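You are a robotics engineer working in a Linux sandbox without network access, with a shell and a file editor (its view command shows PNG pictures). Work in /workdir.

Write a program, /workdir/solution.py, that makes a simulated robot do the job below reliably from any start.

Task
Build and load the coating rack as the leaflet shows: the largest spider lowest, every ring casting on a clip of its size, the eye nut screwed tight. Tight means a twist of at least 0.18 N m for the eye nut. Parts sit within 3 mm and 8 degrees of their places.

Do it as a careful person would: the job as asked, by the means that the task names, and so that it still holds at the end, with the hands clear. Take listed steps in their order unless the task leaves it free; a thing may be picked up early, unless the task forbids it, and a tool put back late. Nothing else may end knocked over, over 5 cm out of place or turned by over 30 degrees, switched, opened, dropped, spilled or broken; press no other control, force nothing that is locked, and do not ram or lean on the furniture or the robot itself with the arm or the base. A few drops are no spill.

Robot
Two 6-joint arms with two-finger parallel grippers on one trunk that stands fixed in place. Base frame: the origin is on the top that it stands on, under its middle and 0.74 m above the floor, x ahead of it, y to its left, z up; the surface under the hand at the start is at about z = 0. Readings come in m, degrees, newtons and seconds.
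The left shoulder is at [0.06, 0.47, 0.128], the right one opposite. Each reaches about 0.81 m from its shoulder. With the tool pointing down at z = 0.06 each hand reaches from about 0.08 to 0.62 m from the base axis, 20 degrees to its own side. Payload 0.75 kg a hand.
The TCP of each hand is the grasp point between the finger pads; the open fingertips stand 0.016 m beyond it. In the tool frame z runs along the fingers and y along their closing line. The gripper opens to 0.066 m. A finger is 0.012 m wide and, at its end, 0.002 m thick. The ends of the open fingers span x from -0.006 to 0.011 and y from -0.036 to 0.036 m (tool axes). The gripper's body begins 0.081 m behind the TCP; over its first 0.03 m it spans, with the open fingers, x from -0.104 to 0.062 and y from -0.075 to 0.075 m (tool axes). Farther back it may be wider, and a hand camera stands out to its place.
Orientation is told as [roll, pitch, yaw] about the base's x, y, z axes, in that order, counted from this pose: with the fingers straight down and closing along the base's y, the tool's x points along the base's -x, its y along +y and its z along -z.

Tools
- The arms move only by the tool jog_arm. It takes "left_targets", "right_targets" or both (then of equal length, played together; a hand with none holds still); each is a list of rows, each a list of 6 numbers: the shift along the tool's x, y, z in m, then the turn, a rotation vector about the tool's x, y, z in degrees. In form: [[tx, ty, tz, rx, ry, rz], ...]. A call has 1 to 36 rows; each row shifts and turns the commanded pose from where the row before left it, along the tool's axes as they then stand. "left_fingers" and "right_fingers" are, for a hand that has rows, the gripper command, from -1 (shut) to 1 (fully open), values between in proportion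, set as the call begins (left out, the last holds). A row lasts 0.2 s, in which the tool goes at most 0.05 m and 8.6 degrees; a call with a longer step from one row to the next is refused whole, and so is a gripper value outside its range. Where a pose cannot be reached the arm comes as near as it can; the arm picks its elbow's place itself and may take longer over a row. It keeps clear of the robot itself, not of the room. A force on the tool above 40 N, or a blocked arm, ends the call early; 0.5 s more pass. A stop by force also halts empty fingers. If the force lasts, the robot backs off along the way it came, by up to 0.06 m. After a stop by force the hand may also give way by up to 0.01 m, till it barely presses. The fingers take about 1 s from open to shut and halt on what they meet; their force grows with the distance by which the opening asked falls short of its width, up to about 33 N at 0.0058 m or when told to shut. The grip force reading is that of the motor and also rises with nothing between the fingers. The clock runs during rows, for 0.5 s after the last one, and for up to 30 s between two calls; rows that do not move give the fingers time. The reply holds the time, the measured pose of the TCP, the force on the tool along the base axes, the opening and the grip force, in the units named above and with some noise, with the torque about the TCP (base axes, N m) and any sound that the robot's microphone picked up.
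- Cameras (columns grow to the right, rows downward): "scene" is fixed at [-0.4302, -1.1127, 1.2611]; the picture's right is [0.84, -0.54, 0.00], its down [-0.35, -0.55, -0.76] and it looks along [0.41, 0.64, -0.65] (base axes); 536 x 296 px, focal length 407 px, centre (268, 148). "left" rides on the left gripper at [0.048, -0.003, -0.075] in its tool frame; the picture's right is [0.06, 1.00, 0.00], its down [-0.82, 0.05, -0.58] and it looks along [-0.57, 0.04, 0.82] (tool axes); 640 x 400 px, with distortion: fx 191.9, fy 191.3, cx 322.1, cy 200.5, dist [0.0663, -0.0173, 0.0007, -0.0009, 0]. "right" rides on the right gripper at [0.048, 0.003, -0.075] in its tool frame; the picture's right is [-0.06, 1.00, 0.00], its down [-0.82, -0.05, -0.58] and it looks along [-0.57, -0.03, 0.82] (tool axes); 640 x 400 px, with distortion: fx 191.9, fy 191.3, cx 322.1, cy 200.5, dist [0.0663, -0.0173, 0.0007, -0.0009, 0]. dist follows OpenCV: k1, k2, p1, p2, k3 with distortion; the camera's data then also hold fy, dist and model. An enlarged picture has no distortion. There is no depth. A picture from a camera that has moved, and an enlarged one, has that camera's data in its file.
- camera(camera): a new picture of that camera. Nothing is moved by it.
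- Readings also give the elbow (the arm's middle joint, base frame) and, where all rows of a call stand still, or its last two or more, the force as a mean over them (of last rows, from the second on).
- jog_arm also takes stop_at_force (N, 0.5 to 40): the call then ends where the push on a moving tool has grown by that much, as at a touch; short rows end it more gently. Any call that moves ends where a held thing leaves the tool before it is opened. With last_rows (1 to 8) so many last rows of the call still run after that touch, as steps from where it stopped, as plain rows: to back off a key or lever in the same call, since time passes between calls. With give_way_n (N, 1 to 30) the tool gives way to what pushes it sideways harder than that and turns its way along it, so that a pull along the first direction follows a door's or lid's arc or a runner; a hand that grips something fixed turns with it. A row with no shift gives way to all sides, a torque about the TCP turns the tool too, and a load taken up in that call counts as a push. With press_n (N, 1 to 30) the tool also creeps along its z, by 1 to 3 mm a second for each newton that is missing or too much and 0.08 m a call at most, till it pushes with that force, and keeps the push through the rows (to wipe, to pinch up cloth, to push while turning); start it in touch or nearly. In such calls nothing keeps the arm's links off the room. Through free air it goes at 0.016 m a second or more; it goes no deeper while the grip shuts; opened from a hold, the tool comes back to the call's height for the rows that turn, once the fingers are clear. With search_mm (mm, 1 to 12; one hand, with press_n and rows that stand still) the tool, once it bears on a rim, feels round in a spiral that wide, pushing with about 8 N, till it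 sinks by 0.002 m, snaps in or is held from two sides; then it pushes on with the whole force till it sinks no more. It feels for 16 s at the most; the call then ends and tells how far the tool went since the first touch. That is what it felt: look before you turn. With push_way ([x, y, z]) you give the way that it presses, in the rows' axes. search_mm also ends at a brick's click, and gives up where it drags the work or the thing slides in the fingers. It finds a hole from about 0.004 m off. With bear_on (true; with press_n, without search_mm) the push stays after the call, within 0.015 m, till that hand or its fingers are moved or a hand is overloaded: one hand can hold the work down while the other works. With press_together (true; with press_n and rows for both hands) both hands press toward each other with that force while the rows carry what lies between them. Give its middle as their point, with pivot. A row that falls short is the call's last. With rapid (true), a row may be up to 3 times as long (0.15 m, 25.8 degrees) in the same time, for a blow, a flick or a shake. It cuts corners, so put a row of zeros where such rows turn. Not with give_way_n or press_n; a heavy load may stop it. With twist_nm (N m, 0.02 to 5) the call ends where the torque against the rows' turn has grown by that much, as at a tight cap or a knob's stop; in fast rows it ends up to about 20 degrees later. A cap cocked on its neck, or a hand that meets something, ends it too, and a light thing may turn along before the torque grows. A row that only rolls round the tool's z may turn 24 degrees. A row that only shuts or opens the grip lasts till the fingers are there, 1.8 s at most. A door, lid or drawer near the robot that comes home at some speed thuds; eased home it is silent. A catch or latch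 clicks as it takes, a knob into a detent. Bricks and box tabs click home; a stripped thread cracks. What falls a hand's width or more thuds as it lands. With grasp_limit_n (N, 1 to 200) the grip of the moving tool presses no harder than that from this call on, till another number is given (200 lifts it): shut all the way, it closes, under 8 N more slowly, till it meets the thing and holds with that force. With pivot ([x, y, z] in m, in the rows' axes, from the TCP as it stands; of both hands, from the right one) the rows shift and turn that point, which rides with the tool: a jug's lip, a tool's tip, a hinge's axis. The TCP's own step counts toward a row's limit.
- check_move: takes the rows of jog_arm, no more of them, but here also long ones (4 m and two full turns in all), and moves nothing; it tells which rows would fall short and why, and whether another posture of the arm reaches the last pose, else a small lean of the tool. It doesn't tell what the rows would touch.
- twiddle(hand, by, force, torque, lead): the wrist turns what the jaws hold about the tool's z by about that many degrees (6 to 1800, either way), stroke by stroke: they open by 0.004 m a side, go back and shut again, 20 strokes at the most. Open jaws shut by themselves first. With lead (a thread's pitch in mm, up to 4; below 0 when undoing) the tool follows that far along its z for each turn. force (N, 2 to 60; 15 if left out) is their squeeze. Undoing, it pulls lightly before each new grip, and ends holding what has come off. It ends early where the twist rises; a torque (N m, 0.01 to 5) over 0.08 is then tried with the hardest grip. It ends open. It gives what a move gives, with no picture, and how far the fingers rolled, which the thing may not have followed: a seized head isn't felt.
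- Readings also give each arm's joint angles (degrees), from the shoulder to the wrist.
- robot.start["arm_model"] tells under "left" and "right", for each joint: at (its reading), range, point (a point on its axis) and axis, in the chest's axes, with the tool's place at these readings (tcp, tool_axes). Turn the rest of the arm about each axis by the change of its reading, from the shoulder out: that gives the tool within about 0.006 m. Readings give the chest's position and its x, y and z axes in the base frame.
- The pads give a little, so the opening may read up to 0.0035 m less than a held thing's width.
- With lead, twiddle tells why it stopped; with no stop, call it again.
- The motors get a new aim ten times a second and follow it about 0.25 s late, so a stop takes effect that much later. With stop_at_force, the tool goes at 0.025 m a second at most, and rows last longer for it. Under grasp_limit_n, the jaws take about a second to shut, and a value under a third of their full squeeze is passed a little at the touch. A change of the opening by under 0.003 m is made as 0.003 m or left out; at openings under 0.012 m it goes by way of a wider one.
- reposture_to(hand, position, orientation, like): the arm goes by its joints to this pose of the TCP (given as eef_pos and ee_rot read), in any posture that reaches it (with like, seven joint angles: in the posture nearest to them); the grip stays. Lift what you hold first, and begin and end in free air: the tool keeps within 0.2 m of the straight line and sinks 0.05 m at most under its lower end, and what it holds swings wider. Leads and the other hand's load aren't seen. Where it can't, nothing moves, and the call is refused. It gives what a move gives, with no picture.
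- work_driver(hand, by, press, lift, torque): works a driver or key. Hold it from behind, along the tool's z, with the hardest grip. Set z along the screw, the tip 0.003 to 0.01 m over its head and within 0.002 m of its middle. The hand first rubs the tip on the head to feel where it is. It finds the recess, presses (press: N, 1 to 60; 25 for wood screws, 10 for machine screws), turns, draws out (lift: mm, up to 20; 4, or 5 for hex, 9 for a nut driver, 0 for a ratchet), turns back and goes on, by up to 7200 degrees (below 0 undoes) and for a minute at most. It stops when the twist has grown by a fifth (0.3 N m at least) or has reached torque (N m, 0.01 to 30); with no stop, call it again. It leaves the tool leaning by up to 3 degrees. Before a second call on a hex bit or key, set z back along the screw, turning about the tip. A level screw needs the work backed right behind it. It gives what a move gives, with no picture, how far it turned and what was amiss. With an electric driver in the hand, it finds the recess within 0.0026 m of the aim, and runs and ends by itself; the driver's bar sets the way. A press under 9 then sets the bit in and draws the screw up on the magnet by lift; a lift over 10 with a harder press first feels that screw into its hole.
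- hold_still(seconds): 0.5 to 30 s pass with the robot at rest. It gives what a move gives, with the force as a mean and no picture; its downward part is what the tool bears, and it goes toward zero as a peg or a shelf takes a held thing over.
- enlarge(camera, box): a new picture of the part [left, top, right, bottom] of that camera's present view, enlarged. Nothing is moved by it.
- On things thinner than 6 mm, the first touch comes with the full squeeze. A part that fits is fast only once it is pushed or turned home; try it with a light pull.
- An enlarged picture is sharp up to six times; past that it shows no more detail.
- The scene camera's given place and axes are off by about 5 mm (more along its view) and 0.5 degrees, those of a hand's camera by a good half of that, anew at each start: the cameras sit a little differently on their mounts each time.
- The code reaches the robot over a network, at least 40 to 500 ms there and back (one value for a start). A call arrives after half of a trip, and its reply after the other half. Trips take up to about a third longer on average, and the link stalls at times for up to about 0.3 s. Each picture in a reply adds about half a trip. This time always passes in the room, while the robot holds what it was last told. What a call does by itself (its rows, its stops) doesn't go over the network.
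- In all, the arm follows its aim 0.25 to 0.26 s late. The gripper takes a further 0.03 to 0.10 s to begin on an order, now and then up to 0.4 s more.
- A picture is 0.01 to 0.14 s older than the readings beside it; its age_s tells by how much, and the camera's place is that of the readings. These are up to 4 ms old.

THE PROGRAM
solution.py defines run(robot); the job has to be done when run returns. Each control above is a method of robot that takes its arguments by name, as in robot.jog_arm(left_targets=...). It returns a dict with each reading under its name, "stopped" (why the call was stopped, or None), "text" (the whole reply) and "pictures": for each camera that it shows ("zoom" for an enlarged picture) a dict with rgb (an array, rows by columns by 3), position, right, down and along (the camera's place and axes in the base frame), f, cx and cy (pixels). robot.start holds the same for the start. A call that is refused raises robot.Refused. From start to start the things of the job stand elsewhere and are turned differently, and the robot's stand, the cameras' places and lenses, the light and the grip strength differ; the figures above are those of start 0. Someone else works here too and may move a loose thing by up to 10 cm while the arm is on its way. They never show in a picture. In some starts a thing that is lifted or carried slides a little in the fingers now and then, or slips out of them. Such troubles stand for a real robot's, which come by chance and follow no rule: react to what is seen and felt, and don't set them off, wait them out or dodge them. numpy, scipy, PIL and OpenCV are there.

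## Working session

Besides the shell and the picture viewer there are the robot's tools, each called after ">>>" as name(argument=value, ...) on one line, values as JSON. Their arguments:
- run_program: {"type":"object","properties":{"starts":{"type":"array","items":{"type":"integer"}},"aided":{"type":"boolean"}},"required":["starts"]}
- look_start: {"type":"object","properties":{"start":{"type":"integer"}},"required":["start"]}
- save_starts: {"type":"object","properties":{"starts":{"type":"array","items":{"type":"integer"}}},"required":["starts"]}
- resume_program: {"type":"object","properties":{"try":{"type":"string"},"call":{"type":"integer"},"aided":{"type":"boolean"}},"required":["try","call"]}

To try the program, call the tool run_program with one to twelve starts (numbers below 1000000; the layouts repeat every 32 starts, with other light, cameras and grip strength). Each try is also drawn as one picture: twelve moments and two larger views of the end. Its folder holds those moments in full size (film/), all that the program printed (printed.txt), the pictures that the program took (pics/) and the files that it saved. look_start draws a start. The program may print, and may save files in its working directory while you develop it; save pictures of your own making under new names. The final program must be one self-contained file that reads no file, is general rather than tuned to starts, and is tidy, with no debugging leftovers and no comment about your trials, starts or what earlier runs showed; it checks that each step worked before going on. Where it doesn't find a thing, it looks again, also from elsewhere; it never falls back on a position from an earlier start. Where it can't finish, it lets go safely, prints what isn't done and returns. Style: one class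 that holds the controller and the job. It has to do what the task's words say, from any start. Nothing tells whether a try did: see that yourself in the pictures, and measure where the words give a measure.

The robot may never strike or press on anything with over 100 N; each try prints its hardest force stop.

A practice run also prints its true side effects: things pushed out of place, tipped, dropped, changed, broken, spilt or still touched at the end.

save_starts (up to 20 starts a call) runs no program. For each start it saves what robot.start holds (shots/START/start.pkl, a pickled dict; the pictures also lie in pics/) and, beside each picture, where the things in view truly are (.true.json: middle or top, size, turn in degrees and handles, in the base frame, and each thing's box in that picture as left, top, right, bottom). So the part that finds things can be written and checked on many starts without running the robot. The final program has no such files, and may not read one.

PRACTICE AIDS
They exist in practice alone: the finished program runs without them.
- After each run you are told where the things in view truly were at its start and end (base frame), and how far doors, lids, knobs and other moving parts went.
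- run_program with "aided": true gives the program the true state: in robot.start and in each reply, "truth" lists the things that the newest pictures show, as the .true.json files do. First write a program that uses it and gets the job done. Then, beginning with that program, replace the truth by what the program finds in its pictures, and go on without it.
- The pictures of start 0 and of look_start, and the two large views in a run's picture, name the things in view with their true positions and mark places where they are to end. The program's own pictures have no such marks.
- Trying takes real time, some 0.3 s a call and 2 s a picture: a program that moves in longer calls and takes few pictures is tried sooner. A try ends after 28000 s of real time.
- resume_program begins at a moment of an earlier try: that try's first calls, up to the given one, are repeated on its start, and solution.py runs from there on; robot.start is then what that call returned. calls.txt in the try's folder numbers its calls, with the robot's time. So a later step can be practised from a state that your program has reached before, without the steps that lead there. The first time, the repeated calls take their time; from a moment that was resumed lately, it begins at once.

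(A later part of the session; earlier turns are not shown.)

```bash
cd /workdir; cat src/b_shapes.py; cat dev/off.py; cat dev/build.sh
```

```text
# ---------------------------------------------------------------- shapes of the things (mm)
# An outline is a table of samples: place, direction along the edge, direction outward, the
# rounded box section there (half width, half height, radius) and the weights of red, green,
# blue and the blue-to-red ratio under which the thing is brighter than what lies around it.

GREEN, BRASS, WHITE, BLUE = (-.7, 1, -.3, 0), (.5, .5, -1, 0), (0, 0, 1, 0), (-.8, 0, .4, 0)
DARK, LIGHT, BRIGHT_STEEL = (-.33, -.33, -.34, 0), (.33, .33, .34, 0), (-.7, 0, 1.4, 0)
MIRROR = (0, 0, 0, 1)
SHARP = (0, 0, 0)
TO_METRES = np.repeat([MM, 1, 1, MM, 1], (3, 3, 3, 3, 4))
FLANGE_TOP, POST_TOP, STUD_TOP = 0.018, 0.126, 0.148
TRAY_FLOOR, RING_ON_TRAY, RING_ON_ARM = 0.008, 0.020, 0.002
TRAY_HALF = np.array([0.112, 0.135])
# size: reach of the spider's arms, place of its clips, turn of its hole; the half length and
# half width of the ring's hole and the ring's wall
SIZES = {'large': (104.4, 75, 0, 19, 8.1, 8.1), 'medium': (87, 62, 45, 15.7, 7.1, 7),
         'small': (70, 50, 0, 12, 6.1, 5.9)}
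# Half of a ring's outer edge: shares of the hole's half length and half width, plus walls.
RING_EDGE = np.array([(0, -1, 0, -.94), (1, -1, .3, -.89), (1, -1, .95, -.55), (1, -1, 1, 0),
                      (1, 1, .81, .2), (1, 1, .64, .75), (1, 1, .1, 1.2), (.55, 1, 0, 1.38),
                      (0, 1, 0, 1.43)])
NUT = SimpleNamespace(radius=11.4, barrel=14.3, eye=29.5, eye_radius=14.3, wire=3.9)


def samples(places, along, outward, section, colour):
    parts = (places, along, outward, section, colour)
    return np.hstack([np.broadcast_to(part, (len(places), np.shape(part)[-1])) for part in parts])


def line(start, end, outward, section, colour, count):
    start, way = np.array(start, float), np.subtract(end, start)
    along = unit(way)
    outward = unit(outward - along * (along @ outward))
    places = start + np.outer((np.arange(count) + .5) / count, way)
    return samples(places, along, outward, section, colour)


def bar(start, end, across, section, colour, count):
    return np.vstack([line(start, end, side * across, section, colour, count) for side in (1, -1)])


def circle(radius, z, side, section, colour, count, first=0, last=360):
    angles = (first + (np.arange(count) + .5) / count * (last - first)) * DEG
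    out = np.c_[np.cos(angles), np.sin(angles), 0 * angles]
    return samples(out * radius + z * Z, np.cross(Z, out), out * side, section, colour)


def cylinder(radius, height, colour, count, first=0, last=360):
    return circle(radius - 1, height / 2, 1, (1, height / 2, .4), colour, count, first, last)


def end_face(radius, z, outward, colour, count, first, last):
    """The upper rim at one end of a cylinder that lies on its side."""
    rim = circle(radius, z, 1, SHARP, colour, count, first, last)
    rim[:, 6:9] = outward
    return rim


def moved(edges, pose):
    rotation = pose[:3, :3].T
    return np.hstack([carried(pose, edges[:, :3]), edges[:, 3:6] @ rotation,
                      edges[:, 6:9] @ rotation, edges[:, 9:]])


def around(edges, count):
    return np.vstack([moved(edges, turn(Z, 2 * np.pi * k / count)) for k in range(count)])


def beads(start, end, radius):
    """Balls (x, y, z, radius) in a row: the body of a thing, for sight lines and clearance."""
    count = 1 + int(np.ceil(norm(np.subtract(end, start)) / radius))
    return np.c_[np.linspace(start, end, count), np.full(count, radius)]


def hoop(radius, z, ball):
    out = circle(radius, z, 1, SHARP, WHITE, int(2 * np.pi * radius / ball) + 1)[:, :3]
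    return np.c_[out, np.full(len(out), ball)]


def moved_balls(balls, pose):
    return np.c_[carried(pose, balls[:, :3]), balls[:, 3]]


def grasps(point, width, yaws, tilts=range(-45, 46, 9), cost=0.0, frame=np.eye(4), spare=14):
    """Poses of the tool with its pads at this point, turned and then tilted about their closing line."""
    return [SimpleNamespace(
        pose=shift(*np.multiply(point, MM)) @ frame @ turn(Z, yaw * DEG) @ turn(Y, tilt * DEG) @ DOWN @ shift(*-PAD),
        width=width * MM, opening=min((width + spare) * MM, FULL_OPENING), cost=cost + (tilt / 40) ** 2)
        for yaw in yaws for tilt in tilts]


def shape(edges, balls, colour, blob, symmetry, grasps=(), height=0, step=3, rest=np.eye(4)):
    """blob: radius and height of the patch by which the thing is first noticed; symmetry: the
    turns that leave it the same (0: any); step: the first search's grid; rest: how it lies."""
    edges = np.vstack(edges) * TO_METRES
    return SimpleNamespace(edges=edges, balls=np.vstack(balls) * MM, colour=np.array(colour),
                           blob=np.array(blob) * MM, symmetry=symmetry, grasps=grasps,
                           height=height * MM, rest=rest, step=step * MM,
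                           radius=norm(edges[:, :3] - height * MM / 2 * Z, axis=1).max())


def spider_shape(tip, clip, hole_turn, half_length, half_width, _):
    section, z = (.745 * half_width, .7, .4), 1.9
    long, wide = .9 * half_length - 4.25, half_width - 3.3
    hole = line((5.3, -4, 19.7), (5.3, 4, 19.7), -X, SHARP, LIGHT, 3)
    arm = np.vstack([
        bar((16, 0, z), (clip - long - 9, 0, z), Y, section, GREEN, 7),
        bar((tip - 5, 0, z), (tip - 1, 0, z), Y, section, GREEN, 2),
        line((tip - 1, -3, z), (tip - 1, 3, z), X, (1, .7, .4), GREEN, 3),
        bar((clip - long + 1, 0, 14.9), (clip + long - 1, 0, 14.9), Y, (wide, .2, 0), WHITE, 3),
        bar((clip, -2.5, 14.9), (clip, 2.5, 14.9), X, (long, .2, 0), WHITE, 2),
        cylinder(12.25, 20, GREEN, 4, 33, 57), moved(hole, turn(Z, hole_turn * DEG))])
    body = np.vstack([beads((16, 0, z), (tip - 4, 0, z), 4),
                      beads((clip - long, 0, 10), (clip + long, 0, 10), 4.5)])
    balls = [moved_balls(body, turn(Z, k * np.pi / 2)) for k in range(4)] + [(0, 0, 10, 12.3)]
    return shape([around(arm, 4)], balls, GREEN, (13, 12), 4,
                 grasps((0, 0, 12.5), 24, range(0, 360, 15)), 20)


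def ring_shape(half_length, half_width, wall):
    """Its origin lies under the middle of the hole; the bulged side is toward +y."""
    hole = np.array([half_length, half_width])
    outer = np.c_[RING_EDGE[:, :2] * hole + RING_EDGE[:, 2:] * wall, np.full(len(RING_EDGE), 2.5)]
    inner = np.c_[np.array([(0, 1), (1, 1), (1, -1), (0, -1)]) * hole, np.full(4, 3.2)]
    edges = []
    for points, half in ((outer, 2.5), (inner, .8)):
        for start, end in zip(points, points[1:]):
            out, count = unit(np.cross(end - start, Z)), int(norm(end - start) / 3.5) + 1
            for mirror in ((1, 1, 1), (-1, 1, 1)):
                edges.append(line((start - half * out) * mirror, (end - half * out) * mirror,
                                  out * mirror, (half,) * 3, WHITE, count))
    a, b = hole + wall / 2
    corners = [(a, -b, 2.5), (a, b + 1, 2.5), (-a, b + 1, 2.5), (-a, -b, 2.5), (a, -b, 2.5)]
    balls = [beads(p, q, wall / 2) for p, q in zip(corners, corners[1:])]
    by_sides = grasps((0, .245 * wall, 2.7), np.ptp(outer[:, 1]), (0, 180), range(-50, 51, 5))
    by_ends = grasps((0, 0, 2.7), 2 * (half_length + wall), (90, 270), range(-40, 41, 10), 3)
    by_wall = [grasp for side, thick in ((-1, .94 * wall), (1, 1.43 * wall)) for grasp in grasps(
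        (0, side * (half_width + thick / 2), 2.7), thick, (0, 180), range(-30, 31, 15), 4, spare=8)]
    return shape(edges, balls, WHITE, (.8 * a, 3), 1, by_sides + by_ends + by_wall, 5, step=2)


def nut_shape(lying):
    """Its eye stands in the plane of x and z. Only the faces that mirror the ceiling show."""
    upright = shift(z=NUT.eye) @ turn(X, np.pi / 2)
    band, up, arc = (3.4, shift(y=.6), (20, -25, 205)) if lying else (3, shift(z=2), (12, 48, 132))
    edges = [moved(circle(NUT.eye_radius, 0, side, (band,) * 3, MIRROR, *arc), up @ upright)
             for side in (1, -1)]
    balls = [moved_balls(hoop(NUT.eye_radius, 0, NUT.wire), upright), hoop(5.5, 5.5, 6), hoop(4.5, 12, 6)]
    if not lying:
        edges.append(circle(NUT.radius - .2, NUT.barrel, 1, SHARP, MIRROR, 28))
        return shape(edges, balls, MIRROR, (13, 25), 2, grasps((0, 0, 8), 22, (0, 180)), 48, 1.5)
    edges += [end_face(NUT.radius, .4, -Z, MIRROR, 8, 35, 145),
              bar(1.5 * Z + Y, (NUT.barrel - 1) * Z + Y, X, (NUT.radius - 1,) * 3, MIRROR, 4)]
    across = grasps((0, 1.2, NUT.eye), 2 * (NUT.eye_radius + NUT.wire), (0, 180), range(-44, 45, 4),
                    frame=turn(X, -102.5 * DEG) @ turn(Z, np.pi / 2))
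    for roll, tilt in itertools.product(range(-30, 31, 15), range(-140, -85, 13)):
        across += grasps((0, 0, 6), 22, (0, 180), (0,), 2 + (roll / 40) ** 2 + ((tilt + 102) / 40) ** 2,
                         turn(Z, roll * DEG) @ turn(X, tilt * DEG) @ turn(Z, np.pi / 2))
    return shape(edges, balls, MIRROR, (17, 12), 1, across, 48, 1.6,
                 shift(0, 24 * MM, 13.6 * MM) @ turn(X, 102.5 * DEG))


def on_its_side(upright, radius, colour):
    """The shape of a sleeve (a spacer or the collar) that has fallen on its side."""
    height = upright.height / MM
    edges = [bar(2 * Z, (height - 2) * Z, X, (radius,) * 3, colour, int(height / 2) - 1),
             end_face(radius - .2, .3, -Z, colour, 12, 20, 160),
             end_face(radius - .2, height - .3, Z, colour, 12, 20, 160)]
    above = turn(X, -np.pi / 2) @ turn(Z, np.pi / 2)
    across = grasps((0, 0, height / 2), 2 * radius - 1, (0, 180), range(-48, 49, 4), frame=above)
    by_ends = grasps((0, radius - 4, height / 2), height, (90, 270), range(-45, 46, 15), 2, above, 10)
    return shape(edges, [upright.balls / MM], upright.colour, (radius, radius + 2), 2, across + by_ends, height,
                 1.5, shift(0, height / 2 * MM, radius * MM) @ turn(X, np.pi / 2))


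def leaflet_shape():
    lean = np.array([148, 0, 257])
    edges = [line((0, -205, 0), (0, 205, 0), -X, SHARP, WHITE, 24)]
    edges += [line(210 * side, 210 * side + .4 * lean, side, SHARP, WHITE, 8) for side in (Y, -Y)]
    rows = [share * lean + 12 * unit(np.cross(Y, lean)) for share in np.linspace(.03, .97, 15)]
    rows += [(185 - 37 * share, 0, 257 * share) for share in np.linspace(.04, .9, 10)]
    balls = [beads(row - 200 * Y, row + 200 * Y, 14) for row in np.array(rows)]
    return shape(edges, balls, WHITE, (0, 0), 1, step=10)


def tray_shape():
    section = (1, 3, .5)
    sides = np.vstack([line((110.9, -125, 3), (110.9, 125, 3), X, section, BLUE, 16),
                       line((-102, 133.9, 3), (102, 133.9, 3), Y, section, BLUE, 16)])
    floor = [beads((x, -127, -8), (x, 127, -8), 12) for x in np.linspace(-104, 104, 11)]
    ribs = [beads((-95, y, 14.5), (95, y, 14.5), 6.5) for y in (-99, -33, 33, 99)]
    return shape([around(sides, 2)], floor + ribs, BLUE, (120, 6), 2, step=10)


def finger_edges(opening):
    corners = np.array([(-2.5, 0, 16.5), (8.3, 0, 16.5), (7.45, 2.1, 16.1), (-17.9, 4.1, -24.8),
                        (12.63, 14.66, -11.8)]) + opening / MM / 2 * Y
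    edges = []
    for side in (1, -1):
        back, front, outer, up_back, up_outer = corners * (1, side, 1)
        edges += [line(back + X, front - X, np.array([0, -side, .3]), SHARP, DARK, 6),
                  line(back - Z, up_back, np.array([-.3, -side, 0]), SHARP, DARK, 12),
                  line(outer - Z, up_outer, np.array([1, 0, .5]), SHARP, DARK, 12)]
    return np.vstack(edges) * TO_METRES


POST_BALLS = [beads((0, 0, 22), (0, 0, 122), 7), beads((0, 0, 130), (0, 0, 144), 4)]
SHAPES = {
    'stand': shape([circle(64, 5.2, 1, (2, 5.2, 1), DARK, 56), circle(13.9, 16.5, 1, SHARP, LIGHT, 16),
                    bar((0, 0, 135), (0, 0, 144), X, (3.9, 3.9, 3.9), BRIGHT_STEEL, 5)],
                   POST_BALLS + [hoop(58, 3, 8), hoop(42, 1, 9)], DARK, (66, 10), 0, step=6),
    'post': shape([around(line((5, -4, 16.3), (5, 4, 16.3), X, SHARP, DARK, 8), 4),
                   bar((0, 0, 17), (0, 0, 26), X, (5, 5, 0), DARK, 8),
                   circle(13.9, 16, 1, SHARP, LIGHT, 24)],
                  [beads((0, 0, 22), (0, 0, 122), 5.5)], DARK, (0, 0), 4, step=.6),
    'spacer': shape([circle(11.9, 15.8, 1, SHARP, WHITE, 28), circle(7.5, 15.3, -1, SHARP, WHITE, 20)],
                    [hoop(7, 5, 5), hoop(7.5, 11.5, 4.5)], BRIGHT_STEEL, (12, 14), 0,
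                    grasps((0, 0, 9.5), 23, range(0, 360, 30)), 16, 1.5),
    'collar': shape([cylinder(13.9, 9.8, BRASS, 32), circle(6.5, 9, -1, SHARP, BRASS, 16)],
                    [hoop(9.3, 5, 4.8)], BRASS, (14, 7), 0, grasps((0, 0, 6.5), 27, range(0, 360, 30)), 10, step=2),
    'nut': nut_shape(False), 'lying nut': nut_shape(True), 'leaflet': leaflet_shape(), 'tray': tray_shape(),
    **{size + ' spider': spider_shape(*sizes) for size, sizes in SIZES.items()},
    **{size + ' ring': ring_shape(*sizes[3:]) for size, sizes in SIZES.items()}}
SHAPES['lying spacer'] = on_its_side(SHAPES['spacer'], 11.9, WHITE)
SHAPES['lying collar'] = on_its_side(SHAPES['collar'], 13.9, BRASS)
SPIDERS = tuple(size + ' spider' for size in SIZES)
RINGS = tuple(size + ' ring' for size in SIZES)
NUTS, SPACERS, COLLARS = ('nut', 'lying nut'), ('spacer', 'lying spacer'), ('collar', 'lying collar')
PARTS = SPIDERS + RINGS + NUTS + SPACERS + COLLARS
STOOD_UP = {lying: upright for upright, lying in (NUTS, SPACERS, COLLARS)}
# The nut's edges are soft, and show best in pixels of this size.
NUT_PIXEL = .6 * MM
# A nut or sleeve that is let go with this much lean falls onto its base.
NEARLY_UPRIGHT = shift(z=3 * MM) @ turn(X, 15 * DEG)
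# The room that the loaded rack will take.
RACK_ROOM = MM * np.vstack([hoop(SIZES[size][0] - 14, 42 + 36 * tier, 14) for tier, size in enumerate(SIZES)])
MAST = np.vstack([beads((0, 0, 0), (0, 0, .06), .055), beads((0, 0, .06), (-.02, 0, .4), .035)])
# The room's walls, just beyond the table's far and left edges, as huge balls placed from the stand.
WALLS = np.array([(100.43, 0, 0, 100), (0, 100.72, 0, 100)])


"""offline helper: a builder restored from a run's snapshot"""
import sys,zlib; sys.path.insert(0,'/workdir/dev')
from v import *
from core import *
np.set_printoptions(precision=2,suppress=True,linewidth=170)
def tw(T): return to_twist(T)*[1e3,1e3,1e3,57.3,57.3,57.3]
def builder(run,name='found',cls=RackBuilder):
    L=load(run); e=[e for e in L if e['kind']=='snap' and (name is None or e['name']==name)][-1]
    b=cls.__new__(cls); b.__dict__.update(pickle.loads(zlib.decompress(e['data'])))
    for t in b.things: t.shape=SHAPES[t.kind]
    return b,{e['n']:e for e in L if e['kind']=='pic'},L
def draw(pic,*fits,sc=.7,txt=''):
    im=cv2.resize(cv2.resize(pic['rgb'][:,:,::-1],(640,400)),None,fx=sc,fy=sc,interpolation=cv2.INTER_AREA)
    for f in fits:
        if f.count:
            for u,g in zip(f.outline.uv,f.good): cv2.circle(im,tuple(np.round((u*[640/pic['rgb'].shape[1],400/pic['rgb'].shape[0]]+.5)*sc-.5).astype(int).tolist()),1,(0,0,255) if g else (255,255,0),-1)
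        txt+=' %.2f'%f.share
    cv2.putText(im,txt,(4,14),0,0.5,(255,0,255),1); return im
def sheet(ims,cols=4,out='/workdir/view/a.png'):
    ims=list(ims)
    while len(ims)%cols: ims.append(ims[0]*0)
    cv2.imwrite(out,np.vstack([np.hstack(ims[i:i+cols]) for i in range(0,len(ims),cols)]))
#!/bin/bash
# build.sh [experiment file [run dir, snapshot name]]
cd /workdir
cat src/[a-z]_*.py > dev/core.py
if [ -z "$1" ]; then cp dev/core.py solution.py; else
cat dev/core.py dev/wrap.py $1 > solution.py
if [ -n "$2" ]; then python3 - "$2" "$3" <<'P'
import pickle,sys,base64
e=[e for e in pickle.load(open(sys.argv[1]+'/log.pkl','rb')) if e['kind']=='snap' and e['name']==sys.argv[2].rstrip('+')][-sys.argv[2].endswith('+')]
open('solution.py','a').write('\nSTATE=%r\nSTATE_N=%d\n'%(base64.b64encode(e['data']),e['n'])); print('resume at call',e['n'])
P
fi; fi
python3 -c "import ast;ast.parse(open('/workdir/solution.py').read())"
```

```bash
cd /workdir; cat src/e_seeing.py
```

```text
    # ------------------------------------------------------------ seeing

    def camera(self, picture):
        return self.tool(picture['hand'], picture['q']) @ self.mount(picture['hand'])

    def photograph(self, hand, points=None, margin=0.0):
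        """A picture by the hand's camera, enlarged on these points if there are any."""
        if points is None:
            picture = self.robot.camera(camera=hand)['pictures'][hand]
        else:
            seen = carried(inv(self.tool(hand) @ self.mount(hand)), points)
            uv = np.clip(project(self.lens[hand], seen), 0, (640, 400))
            border = 3 + margin * self.lens[hand]['f'] / max(np.median(seen[:, 2]), .05)
            half = np.clip(np.max((np.ptp(uv, axis=0) / 2 + border) / (1.6, 1)), 34, 200) * np.array([1.6, 1])
            middle = np.clip((uv.min(0) + uv.max(0)) / 2, half, (640, 400) - half)
            box = np.r_[middle - half, middle + half].round().astype(int).tolist()
            picture = self.robot.enlarge(camera=hand, box=box)['pictures']['zoom']
        q = solve_joints(hand, self.told_camera(picture) @ inv(self.told_mount[hand]))
        return dict(picture, hand=hand, q=q, image=channels(picture['rgb']),
                    opening=self.opening(hand))

    def close_up(self, hand, thing, margin):
        return self.photograph(hand, carried(self.pose_of(thing), thing.shape.edges[:, :3]), margin)

    def pose_of(self, thing):
        for hand in HANDS:
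            if self.held[hand] is thing:
                return self.tool(hand) @ thing.grip
        return thing.pose

    def visible_edges(self, picture, thing, pose):
        hand, camera = picture['hand'], self.camera(picture)
        outline = edge_pixels(picture, inv(camera) @ pose, thing.shape.edges)
        points = carried(pose, outline.points)
        others = [moved_balls(other.shape.balls, self.pose_of(other)) for other in self.things
                  if other is not thing and other.kind not in ('tray', 'leaflet')
                  and not (thing.kind == 'post' and other.kind == 'stand')]
        own = moved_balls(thing.shape.balls, pose) * (1, 1, 1, .85)
        in_tool = carried(self.mount(hand) @ inv(camera), points)
        hidden = (behind_balls(points, camera[:3, 3], np.vstack([own] + others))
                  | behind_fingers(in_tool, self.mount(hand)[:3, 3], picture['opening']))
        return thing.shape.edges[in_frame(picture, outline.uv) & ~hidden]

    def measure(self, picture, thing, spread, radius=0.0, yaws=(0.0,), pose=None):
        """Fits a thing's outline near its expected pose; the fit's share says how well it holds."""
        camera, shape = self.camera(picture), thing.shape
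        pose = self.pose_of(thing) if pose is None else pose
        if thing.kind in NUTS:
            picture = shrunk(picture, min(1.0, norm(camera[:3, 3] - pose[:3, 3]) / picture['f'] / NUT_PIXEL))
        if thing.kind in RINGS + ('spacer',) and thing is self.held[picture['hand']]:
            picture = paled(picture)
        edges = self.visible_edges(picture, thing, pose)
        if len(edges) > 5 and (radius or len(yaws) > 1):
            centre = carried(pose, shape.height / 2 * Z)
            pose = best_on_grid(picture, camera, edges, pose, centre, radius, yaws, shape.step)
            edges = self.visible_edges(picture, thing, pose)
        if len(edges) < max(6, .2 * len(shape.edges)):
            return SimpleNamespace(pose=pose, share=0.0, count=0)
        to_room = np.kron(np.eye(2), pose[:3, :3]) / spread[:, None]
        fit = fit_outline(picture, inv(camera) @ pose, edges, to_room.T @ to_room,
                          1.3 * shape.step, (1.1 if thing.kind in NUTS else .6) * MM)
        fit.pose = camera @ fit.seen
        return fit

    @staticmethod
    def yaws_for(shape, span=np.pi):
        if not shape.symmetry:
            return (0.0,)
        span = min(span, np.pi / shape.symmetry)
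        return np.linspace(-span, span, 2 * int(span * shape.radius / shape.step / 1.6) + 3)

    def on_tray(self, points, margin=0.0):
        inside = np.zeros(points.shape[:-1], bool)
        for tray in self.all_of('tray'):
            inside |= np.all(np.abs(carried(inv(tray.pose), points)[..., :2]) < TRAY_HALF + margin, axis=-1)
        return inside

    def blobs(self, picture, shape, floor):
        """Places at the floor's height where a patch of the shape's colour and size stands out."""
        radius, height = shape.blob
        cell, hand, camera = max(2 * MM, radius / 8), picture['hand'], self.camera(picture)
        middle = self.stand.pose[1, 3] if self.stand else 0
        x, y = np.meshgrid(np.arange(.0, .73, cell), np.arange(-.7, .7, cell) + middle)
        grid = np.dstack([x, y, np.full_like(x, floor + height)])
        seen = carried(inv(camera), grid)
        uv = project(picture, seen)
        clear = in_frame(picture, uv) & ~behind_fingers(
            carried(self.mount(hand), seen), self.mount(hand)[:3, 3], picture['opening'])
        clear &= (self.on_tray(grid) == (floor > 0)) & (norm(seen, axis=2) < CLEAR_SIGHT)
        colour = grey_closing(pixels_at(picture['image'], uv) @ shape.colour, int(1.3 * radius / cell))
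        means = []
        for sigma in np.array([.6, 1.3]) * radius / cell:
            weight = cv2.GaussianBlur(clear * 1.0, (0, 0), sigma)
            means.append(cv2.GaussianBlur(colour * clear, (0, 0), sigma) / (weight + 1e-6))
        contrast = (means[0] - means[1]) * clear
        peaks = (contrast == maximum_filter(contrast, int(2.5 * radius / cell))) & (contrast > 2.5)
        return grid[peaks][np.argsort(-contrast[peaks])]

    def explained(self, picture, place, kinds):
        """Whether a known thing lies at this place or hides it. A ring that is looked for by its
        size may lie on a loose ring of another size, and a spider on the stand's base."""
        under = set(RINGS) - set(kinds) if kinds[0] in RINGS else ('stand',) if kinds == SPIDERS else ()
        skipped = self.loose(under) + self.all_of('tray')
        balls = self.obstacles(*skipped)
        middles = [self.middle(thing) for thing in self.all_but(*skipped) if thing.shape.grasps]
        return (behind_balls(place[None], self.camera(picture)[:3, 3], balls * (1, 1, 1, 1.3))[0]
                or np.min(norm(balls[:, :3] - place, axis=1) - balls[:, 3]) < 4 * MM
                or any(norm(middle - place) < .015 for middle in middles))

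    @staticmethod
    def new_thing(kind, pose):
        return SimpleNamespace(kind=kind, shape=SHAPES[kind], pose=pose, grip=None, fitted=False)

    def middle(self, thing):
        return carried(self.pose_of(thing), thing.shape.height / 2 * Z)

    def placed(self, picture, kind, place, height, pose):
        """A thing, turned like this pose, whose middle is at this height on the sight line to a place."""
        sight, shape = place - self.camera(picture)[:3, 3], SHAPES[kind]
        middle = place + sight * (height - place[2]) / sight[2]
        return self.new_thing(kind, shift(*middle - carried(pose, shape.height / 2 * Z)) @ pose)

    def likeness(self, picture, thing, *search):
        """Fits a supposed thing to the picture, and tells how well that went."""
        fit = self.measure(picture, thing, *search)
        thing.pose = fit.pose
        return fit.share * min(1, fit.count / len(thing.shape.edges) / .55)

    def identify(self, picture, kinds, place, floor, spread):
        """Which of these kinds best explains what the picture shows at a place. A spider may also lie
        propped up on something."""
        rests, candidates = [(floor, spread, 0)], []
        if kinds == SPIDERS:
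            rests.append((10 * MM, PROPPED, .07))
        for kind, (floor, spread, doubt) in itertools.product(kinds, rests):
            shape = SHAPES[kind]
            height = floor + carried(shape.rest, shape.height / 2 * Z)[2]
            thing = self.placed(picture, kind, place, height, shape.rest)
            share = self.likeness(picture, thing, spread, 5.5 * shape.step, self.yaws_for(shape))
            candidates.append((share - doubt, thing))
        return max(candidates, key=lambda candidate: candidate[0])

    def identify_fallen(self, picture, kinds, ring, rests=FALLEN):
        """The same for a ring that may lie between the tray's ribs, on another ring, or leaning."""
        place, candidates = self.middle(ring), []
        floor = TRAY_FLOOR * self.on_tray(place, 2 * MM)
        for kind, way_round, (height, axis, lean) in itertools.product(kinds, (0, np.pi), rests):
            pose = turn(Z, yaw_of(ring.pose) + way_round) @ turn(axis, lean)
            thing = self.placed(picture, kind, place, floor + height, pose)
            share = self.likeness(picture, thing, LEANING if lean else LOOSELY, .008, self.yaws_for(thing.shape, .2))
            if not lean or thing.pose[2, 2] < np.cos(11 * DEG):
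                candidates.append((share - .07 * bool(lean), thing))
        return max(candidates, key=lambda candidate: candidate[0])

    def all_of(self, *kinds):
        return [thing for thing in self.things if thing.kind in kinds]

    def all_but(self, *things):
        return [thing for thing in self.things if not any(thing is other for other in things)]

    def overlook(self, hand, place):
        """Goes to where the camera sees this part of the table from high above."""
        self.park(OTHER[hand])
        out = np.array([np.clip(place[0] - .05, .2, .34), min(place[1], .45)]) - SHOULDER[hand][:2]
        eye = SHOULDER[hand][:2] + unit(out) * np.clip(norm(out), .22, .38)
        self.travel(hand, facing(np.r_[eye, .40], np.r_[place, 0], 0))
        if not self.held[hand] and self.opening(hand) < FULL_OPENING - 2 * MM:
            self.set_fingers(hand, FULL_OPENING)

    def scan(self, hand, wanted, spread):
        """Adds what the camera now shows of the wanted things: {kinds that look alike: number}.
        Rings wait for the tray, which tells how high they lie; fallen ones are tried last."""
        picture, doubtful = self.photograph(hand), []

        def accept(kinds, share, thing):
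            if share > .74 and not self.explained(picture, self.middle(thing), kinds):
                self.things.append(thing)
                return True
            return False

        for kinds, number in wanted.items():
            for floor in (RING_ON_TRAY, 0) * len(self.all_of('tray')) if kinds[0] in RINGS else (0,):
                places, misses = self.blobs(picture, SHAPES[kinds[len(kinds) // 2]], floor), 0
                for place in places:
                    if len(self.all_of(*kinds)) >= number or misses > 5:
                        break
                    if self.explained(picture, place, kinds):
                        continue
                    share, thing = self.identify(picture, kinds, place, floor, spread)
                    if share > .55:
                        close = self.close_up(hand, thing, .015)
                        share, thing = self.identify(close, kinds, self.middle(thing), floor, spread)
                        if kinds[0] in RINGS and .4 < share <= .74:
                            doubtful.append((kinds, close, thing))
                    misses += not accept(kinds, share, thing)
        for kinds, close, ring in doubtful:
            missing = [kind for kind in kinds if len(self.all_of(kind)) < 4]
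            if missing:
                accept(kinds, *self.identify_fallen(close, missing, ring))

    def search(self, hands, wanted, first=(), spread=LOOSELY):
        """Looks over the table, from more and more places, until all wanted things are known."""
        views = [(self.nearer_hand(place), place) for place in first]
        for hand, place in views + [(hand, place) for hand in hands for place in SEARCH_PLACES[hand]]:
            wanted = {kinds: n for kinds, n in wanted.items() if len(self.all_of(*kinds)) < n}
            if not wanted:
                return
            self.overlook(hand, place + self.random.normal(0, .015, 2))
            self.scan(hand, wanted, spread)
        for kinds, number in wanted.items():
            if len(self.all_of(*kinds)) < number:
                raise RuntimeError(f'could not find every {" or ".join(kinds)}')

    def find_leaflet(self, hand):
        """The leaflet's board stands behind the work, where the gripper's body could meet it."""
        behind = self.stand.pose[:2, 3] + (.2, 0)
        for side in (0, .12, -.12):
            self.overlook(hand, behind + (0, side))
            leaflet = self.new_thing('leaflet', flat(*behind))
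            fit = self.measure(self.photograph(hand), leaflet, LOOSELY, .3, np.linspace(-.4, .4, 17))
            if fit.share > .7 and fit.count > .55 * len(leaflet.shape.edges):
                leaflet.pose = fit.pose
                self.things.append(leaflet)
                return
        raise RuntimeError('could not find the leaflet')

    def find_post_turn(self, hand):
        """Turns the stand's frame to the flats of its square post, as several close looks show them."""
        flange, turns = carried(self.stand.pose, FLANGE_TOP * Z), []

        def awkwardness(pose):
            sight = carried(pose, MOUNT[hand][:3, 3]) - flange
            return norm(sight) + .4 * abs(np.arcsin(unit(sight)[2]) - 58 * DEG)

        for pose in sorted(self.viewpoints(hand, self.stand, 80), key=awkwardness)[:10]:
            self.travel(hand, pose)
            post = self.new_thing('post', self.stand.pose)
            fit = self.measure(self.close_up(hand, post, .006), post, ON_POST, .004, self.yaws_for(post.shape))
            if fit.share > .7 and fit.count > .5 * len(post.shape.edges):
                turns.append(np.exp(4j * yaw_of(fit.pose)))
                agreeing = [other for other in turns if abs(other - turns[-1]) < 4 * 3 * DEG]
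                if len(agreeing) >= 3:
                    self.stand.pose = flat(*flange[:2], np.angle(sum(agreeing)) / 4)
                    return
        raise RuntimeError('could not see how the post is turned')

    # ------------------------------------------------------------ calibration

    def sighting_model(self, hand, q, pose):
        """How the errors (18), the thing's place (3) and a look's noise show in its seen pose."""
        tool = np.eye(4) if q is None else self.tool(hand, q)
        camera, back = tool @ self.mount(hand), np.kron(np.eye(2), pose[:3, :3].T)
        axes, lever = camera[:3, :3].T, pose[:3, 3] - camera[:3, 3]
        seat = -back @ np.vstack([np.hstack([axes, 0 * axes]), np.hstack([np.cross(axes, lever), axes])]).T
        joints, sag, noise = np.zeros((6, 6)), np.zeros((6, 6)), np.diag(FINGER_NOISE)
        if q is not None:
            joints = -back @ jacobian(hand, q + self.joint_errors(hand, q), pose[:3, 3])
            sag, noise = joints * gravity_levers(hand, q), seat * LOOK_NOISE
        return inv(camera) @ pose, np.hstack([joints, sag, seat]), back[:, (0, 1, 5)], noise @ noise.T

    def solve_errors(self):
        """Least squares over all sightings, for both arms' errors and the fixtures' places.
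        Returns the information matrix."""
        fixtures = [thing for thing in self.things if thing.kind in ('stand', 'tray')]
        for thing in fixtures:
            thing.pose = flat(*thing.pose[:2, 3], yaw_of(thing.pose))
        spread = np.r_[ERROR_SPREAD, ERROR_SPREAD, np.ones(3 * len(fixtures))]
        for softness in (1e4, 1e3, 100, 30):
            information = np.diag(spread ** -2)
            pull = -information[:, :36] @ np.concatenate([self.errors[hand] for hand in HANDS])
            for hand, q, thing, fit in self.sightings:
                seen, errors, place, noise = self.sighting_model(hand, q, thing.pose if thing else np.eye(4))
                rows = np.zeros((6, len(spread)))
                rows[:, 18 * HANDS.index(hand):][:, :18] = errors
                if thing:
                    rows[:, 36 + 3 * [t is thing for t in fixtures].index(True):][:, :3] = place
                blur = inv(np.eye(6) + fit.information @ noise)
                miss = to_twist(inv(fit.seen) @ seen)
                weight = 1 / (1 + miss @ blur @ fit.information @ miss / softness)
                information += weight * rows.T @ blur @ fit.information @ rows
                pull += weight * rows.T @ blur @ (fit.pull - fit.information @ miss)
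            step = np.linalg.solve(information, pull)
            for k, hand in enumerate(HANDS):
                self.errors[hand] += step[18 * k:18 * k + 18]
            for thing, (x, y, yaw) in zip(fixtures, step[36:].reshape(-1, 3)):
                thing.pose = shift(x, y) @ thing.pose @ turn(Z, yaw)
        return information

    def sight_fingers(self, hand):
        """The fingers' edges against the far wall show how the camera sits on the gripper."""
        self.travel(hand, flat(.45, .94 * SHOULDER[hand][1], z=.37) @ turn(Y, -55 * DEG) @ DOWN)
        for opening in (.025, FULL_OPENING):
            self.set_fingers(hand, opening)
            edges = finger_edges(self.opening(hand))
            picture = self.photograph(hand, carried(self.tool(hand), edges[:, :3]), .008)
            seen = inv(self.mount(hand))
            edges = edges[in_frame(picture, edge_pixels(picture, seen, edges).uv)]
            fit = fit_outline(picture, seen, edges, np.diag(np.repeat([.006, .02], 3) ** -2), .007)
            if fit.share > .75:
                self.sightings.append((hand, None, None, fit))
                self.solve_errors()

    def sight_fixture(self, hand, thing, rough=False):
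        picture = self.close_up(hand, thing, .06 if rough else .02)
        fit = self.measure(picture, thing, ROUGHLY, .06 if rough else .018, self.yaws_for(thing.shape, .1))
        if fit.share > .65 and fit.count > .35 * len(thing.shape.edges):
            self.sightings.append((hand, picture['q'], thing, fit))
            return True
        return False

    def viewpoints(self, hand, thing, number):
        """Random safe poses from which the hand's camera sees a fixture."""
        balls, poses = self.obstacles(), []
        for _ in range(40 * number):
            eye = self.random.uniform((.1, -.3, .2), (.4, .3, .42)) + thing.pose[1, 3] * Y
            target = thing.pose[:3, 3] + self.random.normal(0, .025, 3) + .03 * Z
            pose = facing(eye, target, self.random.uniform(-np.pi, np.pi))
            if (reach_left(hand, pose) > .015 and pose[2, 2] < -.7 and .1 < pose[0, 3] < .4
                    and pose[1, 3] * SENSE[hand] < .1 and abs(pose[1, 3]) < .55
                    and room_around(hand, pose, FULL_OPENING, balls) > .04):
                poses.append(pose)
            if len(poses) == number:
                break
        return poses

    def calibrate(self, hand, fixtures, looks):
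        """Looks at the fixtures from the poses that tell most about the arm's errors."""
        self.park(OTHER[hand])
        views = [(thing, pose) for thing in fixtures for pose in self.viewpoints(hand, thing, 60)]
        own, done = slice(18 * HANDS.index(hand), 18 * HANDS.index(hand) + 18), 0
        for _ in range(2 * looks):
            unsure = inv(self.solve_errors())[own, own]
            if done == looks:
                return

            def gain(view):
                q = solve_joints(hand, view[1])
                _, errors, _, noise = self.sighting_model(hand, q, view[0].pose)
                noise = noise + np.diag(np.array([.0002, .0002, .0005, .002, .002, 1]) ** 2)
                told = np.linalg.slogdet(np.eye(6) + inv(noise) @ errors @ unsure @ errors.T)[1]
                way = np.abs(q - self.joints(hand)).max()
                return told - way * (6 if done < 2 else .3)

            thing, pose = views.pop(int(np.argmax([gain(view) for view in views])))
            self.travel(hand, pose)
            done += self.sight_fixture(hand, thing, rough=done < 3)
        raise RuntimeError(f'could not calibrate the {hand} arm')

    def nearer_hand(self, place=None):
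        """The hand on the side of this place, or of the rack."""
        return 'left' if (self.stand.pose[:2, 3] if place is None else place)[1] > 0 else 'right'

    @staticmethod
    def persist(step, *arguments, **options):
        """Does a step, up to three times if it fails."""
        for _ in range(2):
            try:
                return step(*arguments, **options)
            except RuntimeError as trouble:
                print(f'Trying again: {trouble}.')
        return step(*arguments, **options)

    def survey(self):
        """Calibrates both arms and finds everything that the job needs."""
        for hand in HANDS:
            self.persist(self.travel, hand, shift(z=max(0, .26 - self.tool(hand)[2, 3])) @ self.tool(hand))
            self.persist(self.park, hand)
        for hand, kind in (('right', 'stand'), ('left', 'tray')):
            self.persist(self.sight_fingers, hand)
            self.persist(self.search, [hand], {(kind,): 1}, spread=ROUGHLY)
            self.stand = self.things[0]
            self.sight_fixture(hand, self.things[-1], rough=True)
            self.persist(self.calibrate, hand, self.all_of('stand', 'tray'), 9)
        self.persist(self.search, HANDS, {RINGS: 12}, [self.things[-1].pose[:2, 3]])
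        self.persist(self.find_leaflet, self.nearer_hand())
        self.persist(self.find_post_turn, self.nearer_hand())
        self.persist(self.search, HANDS[::-1], LAID_OUT)
```

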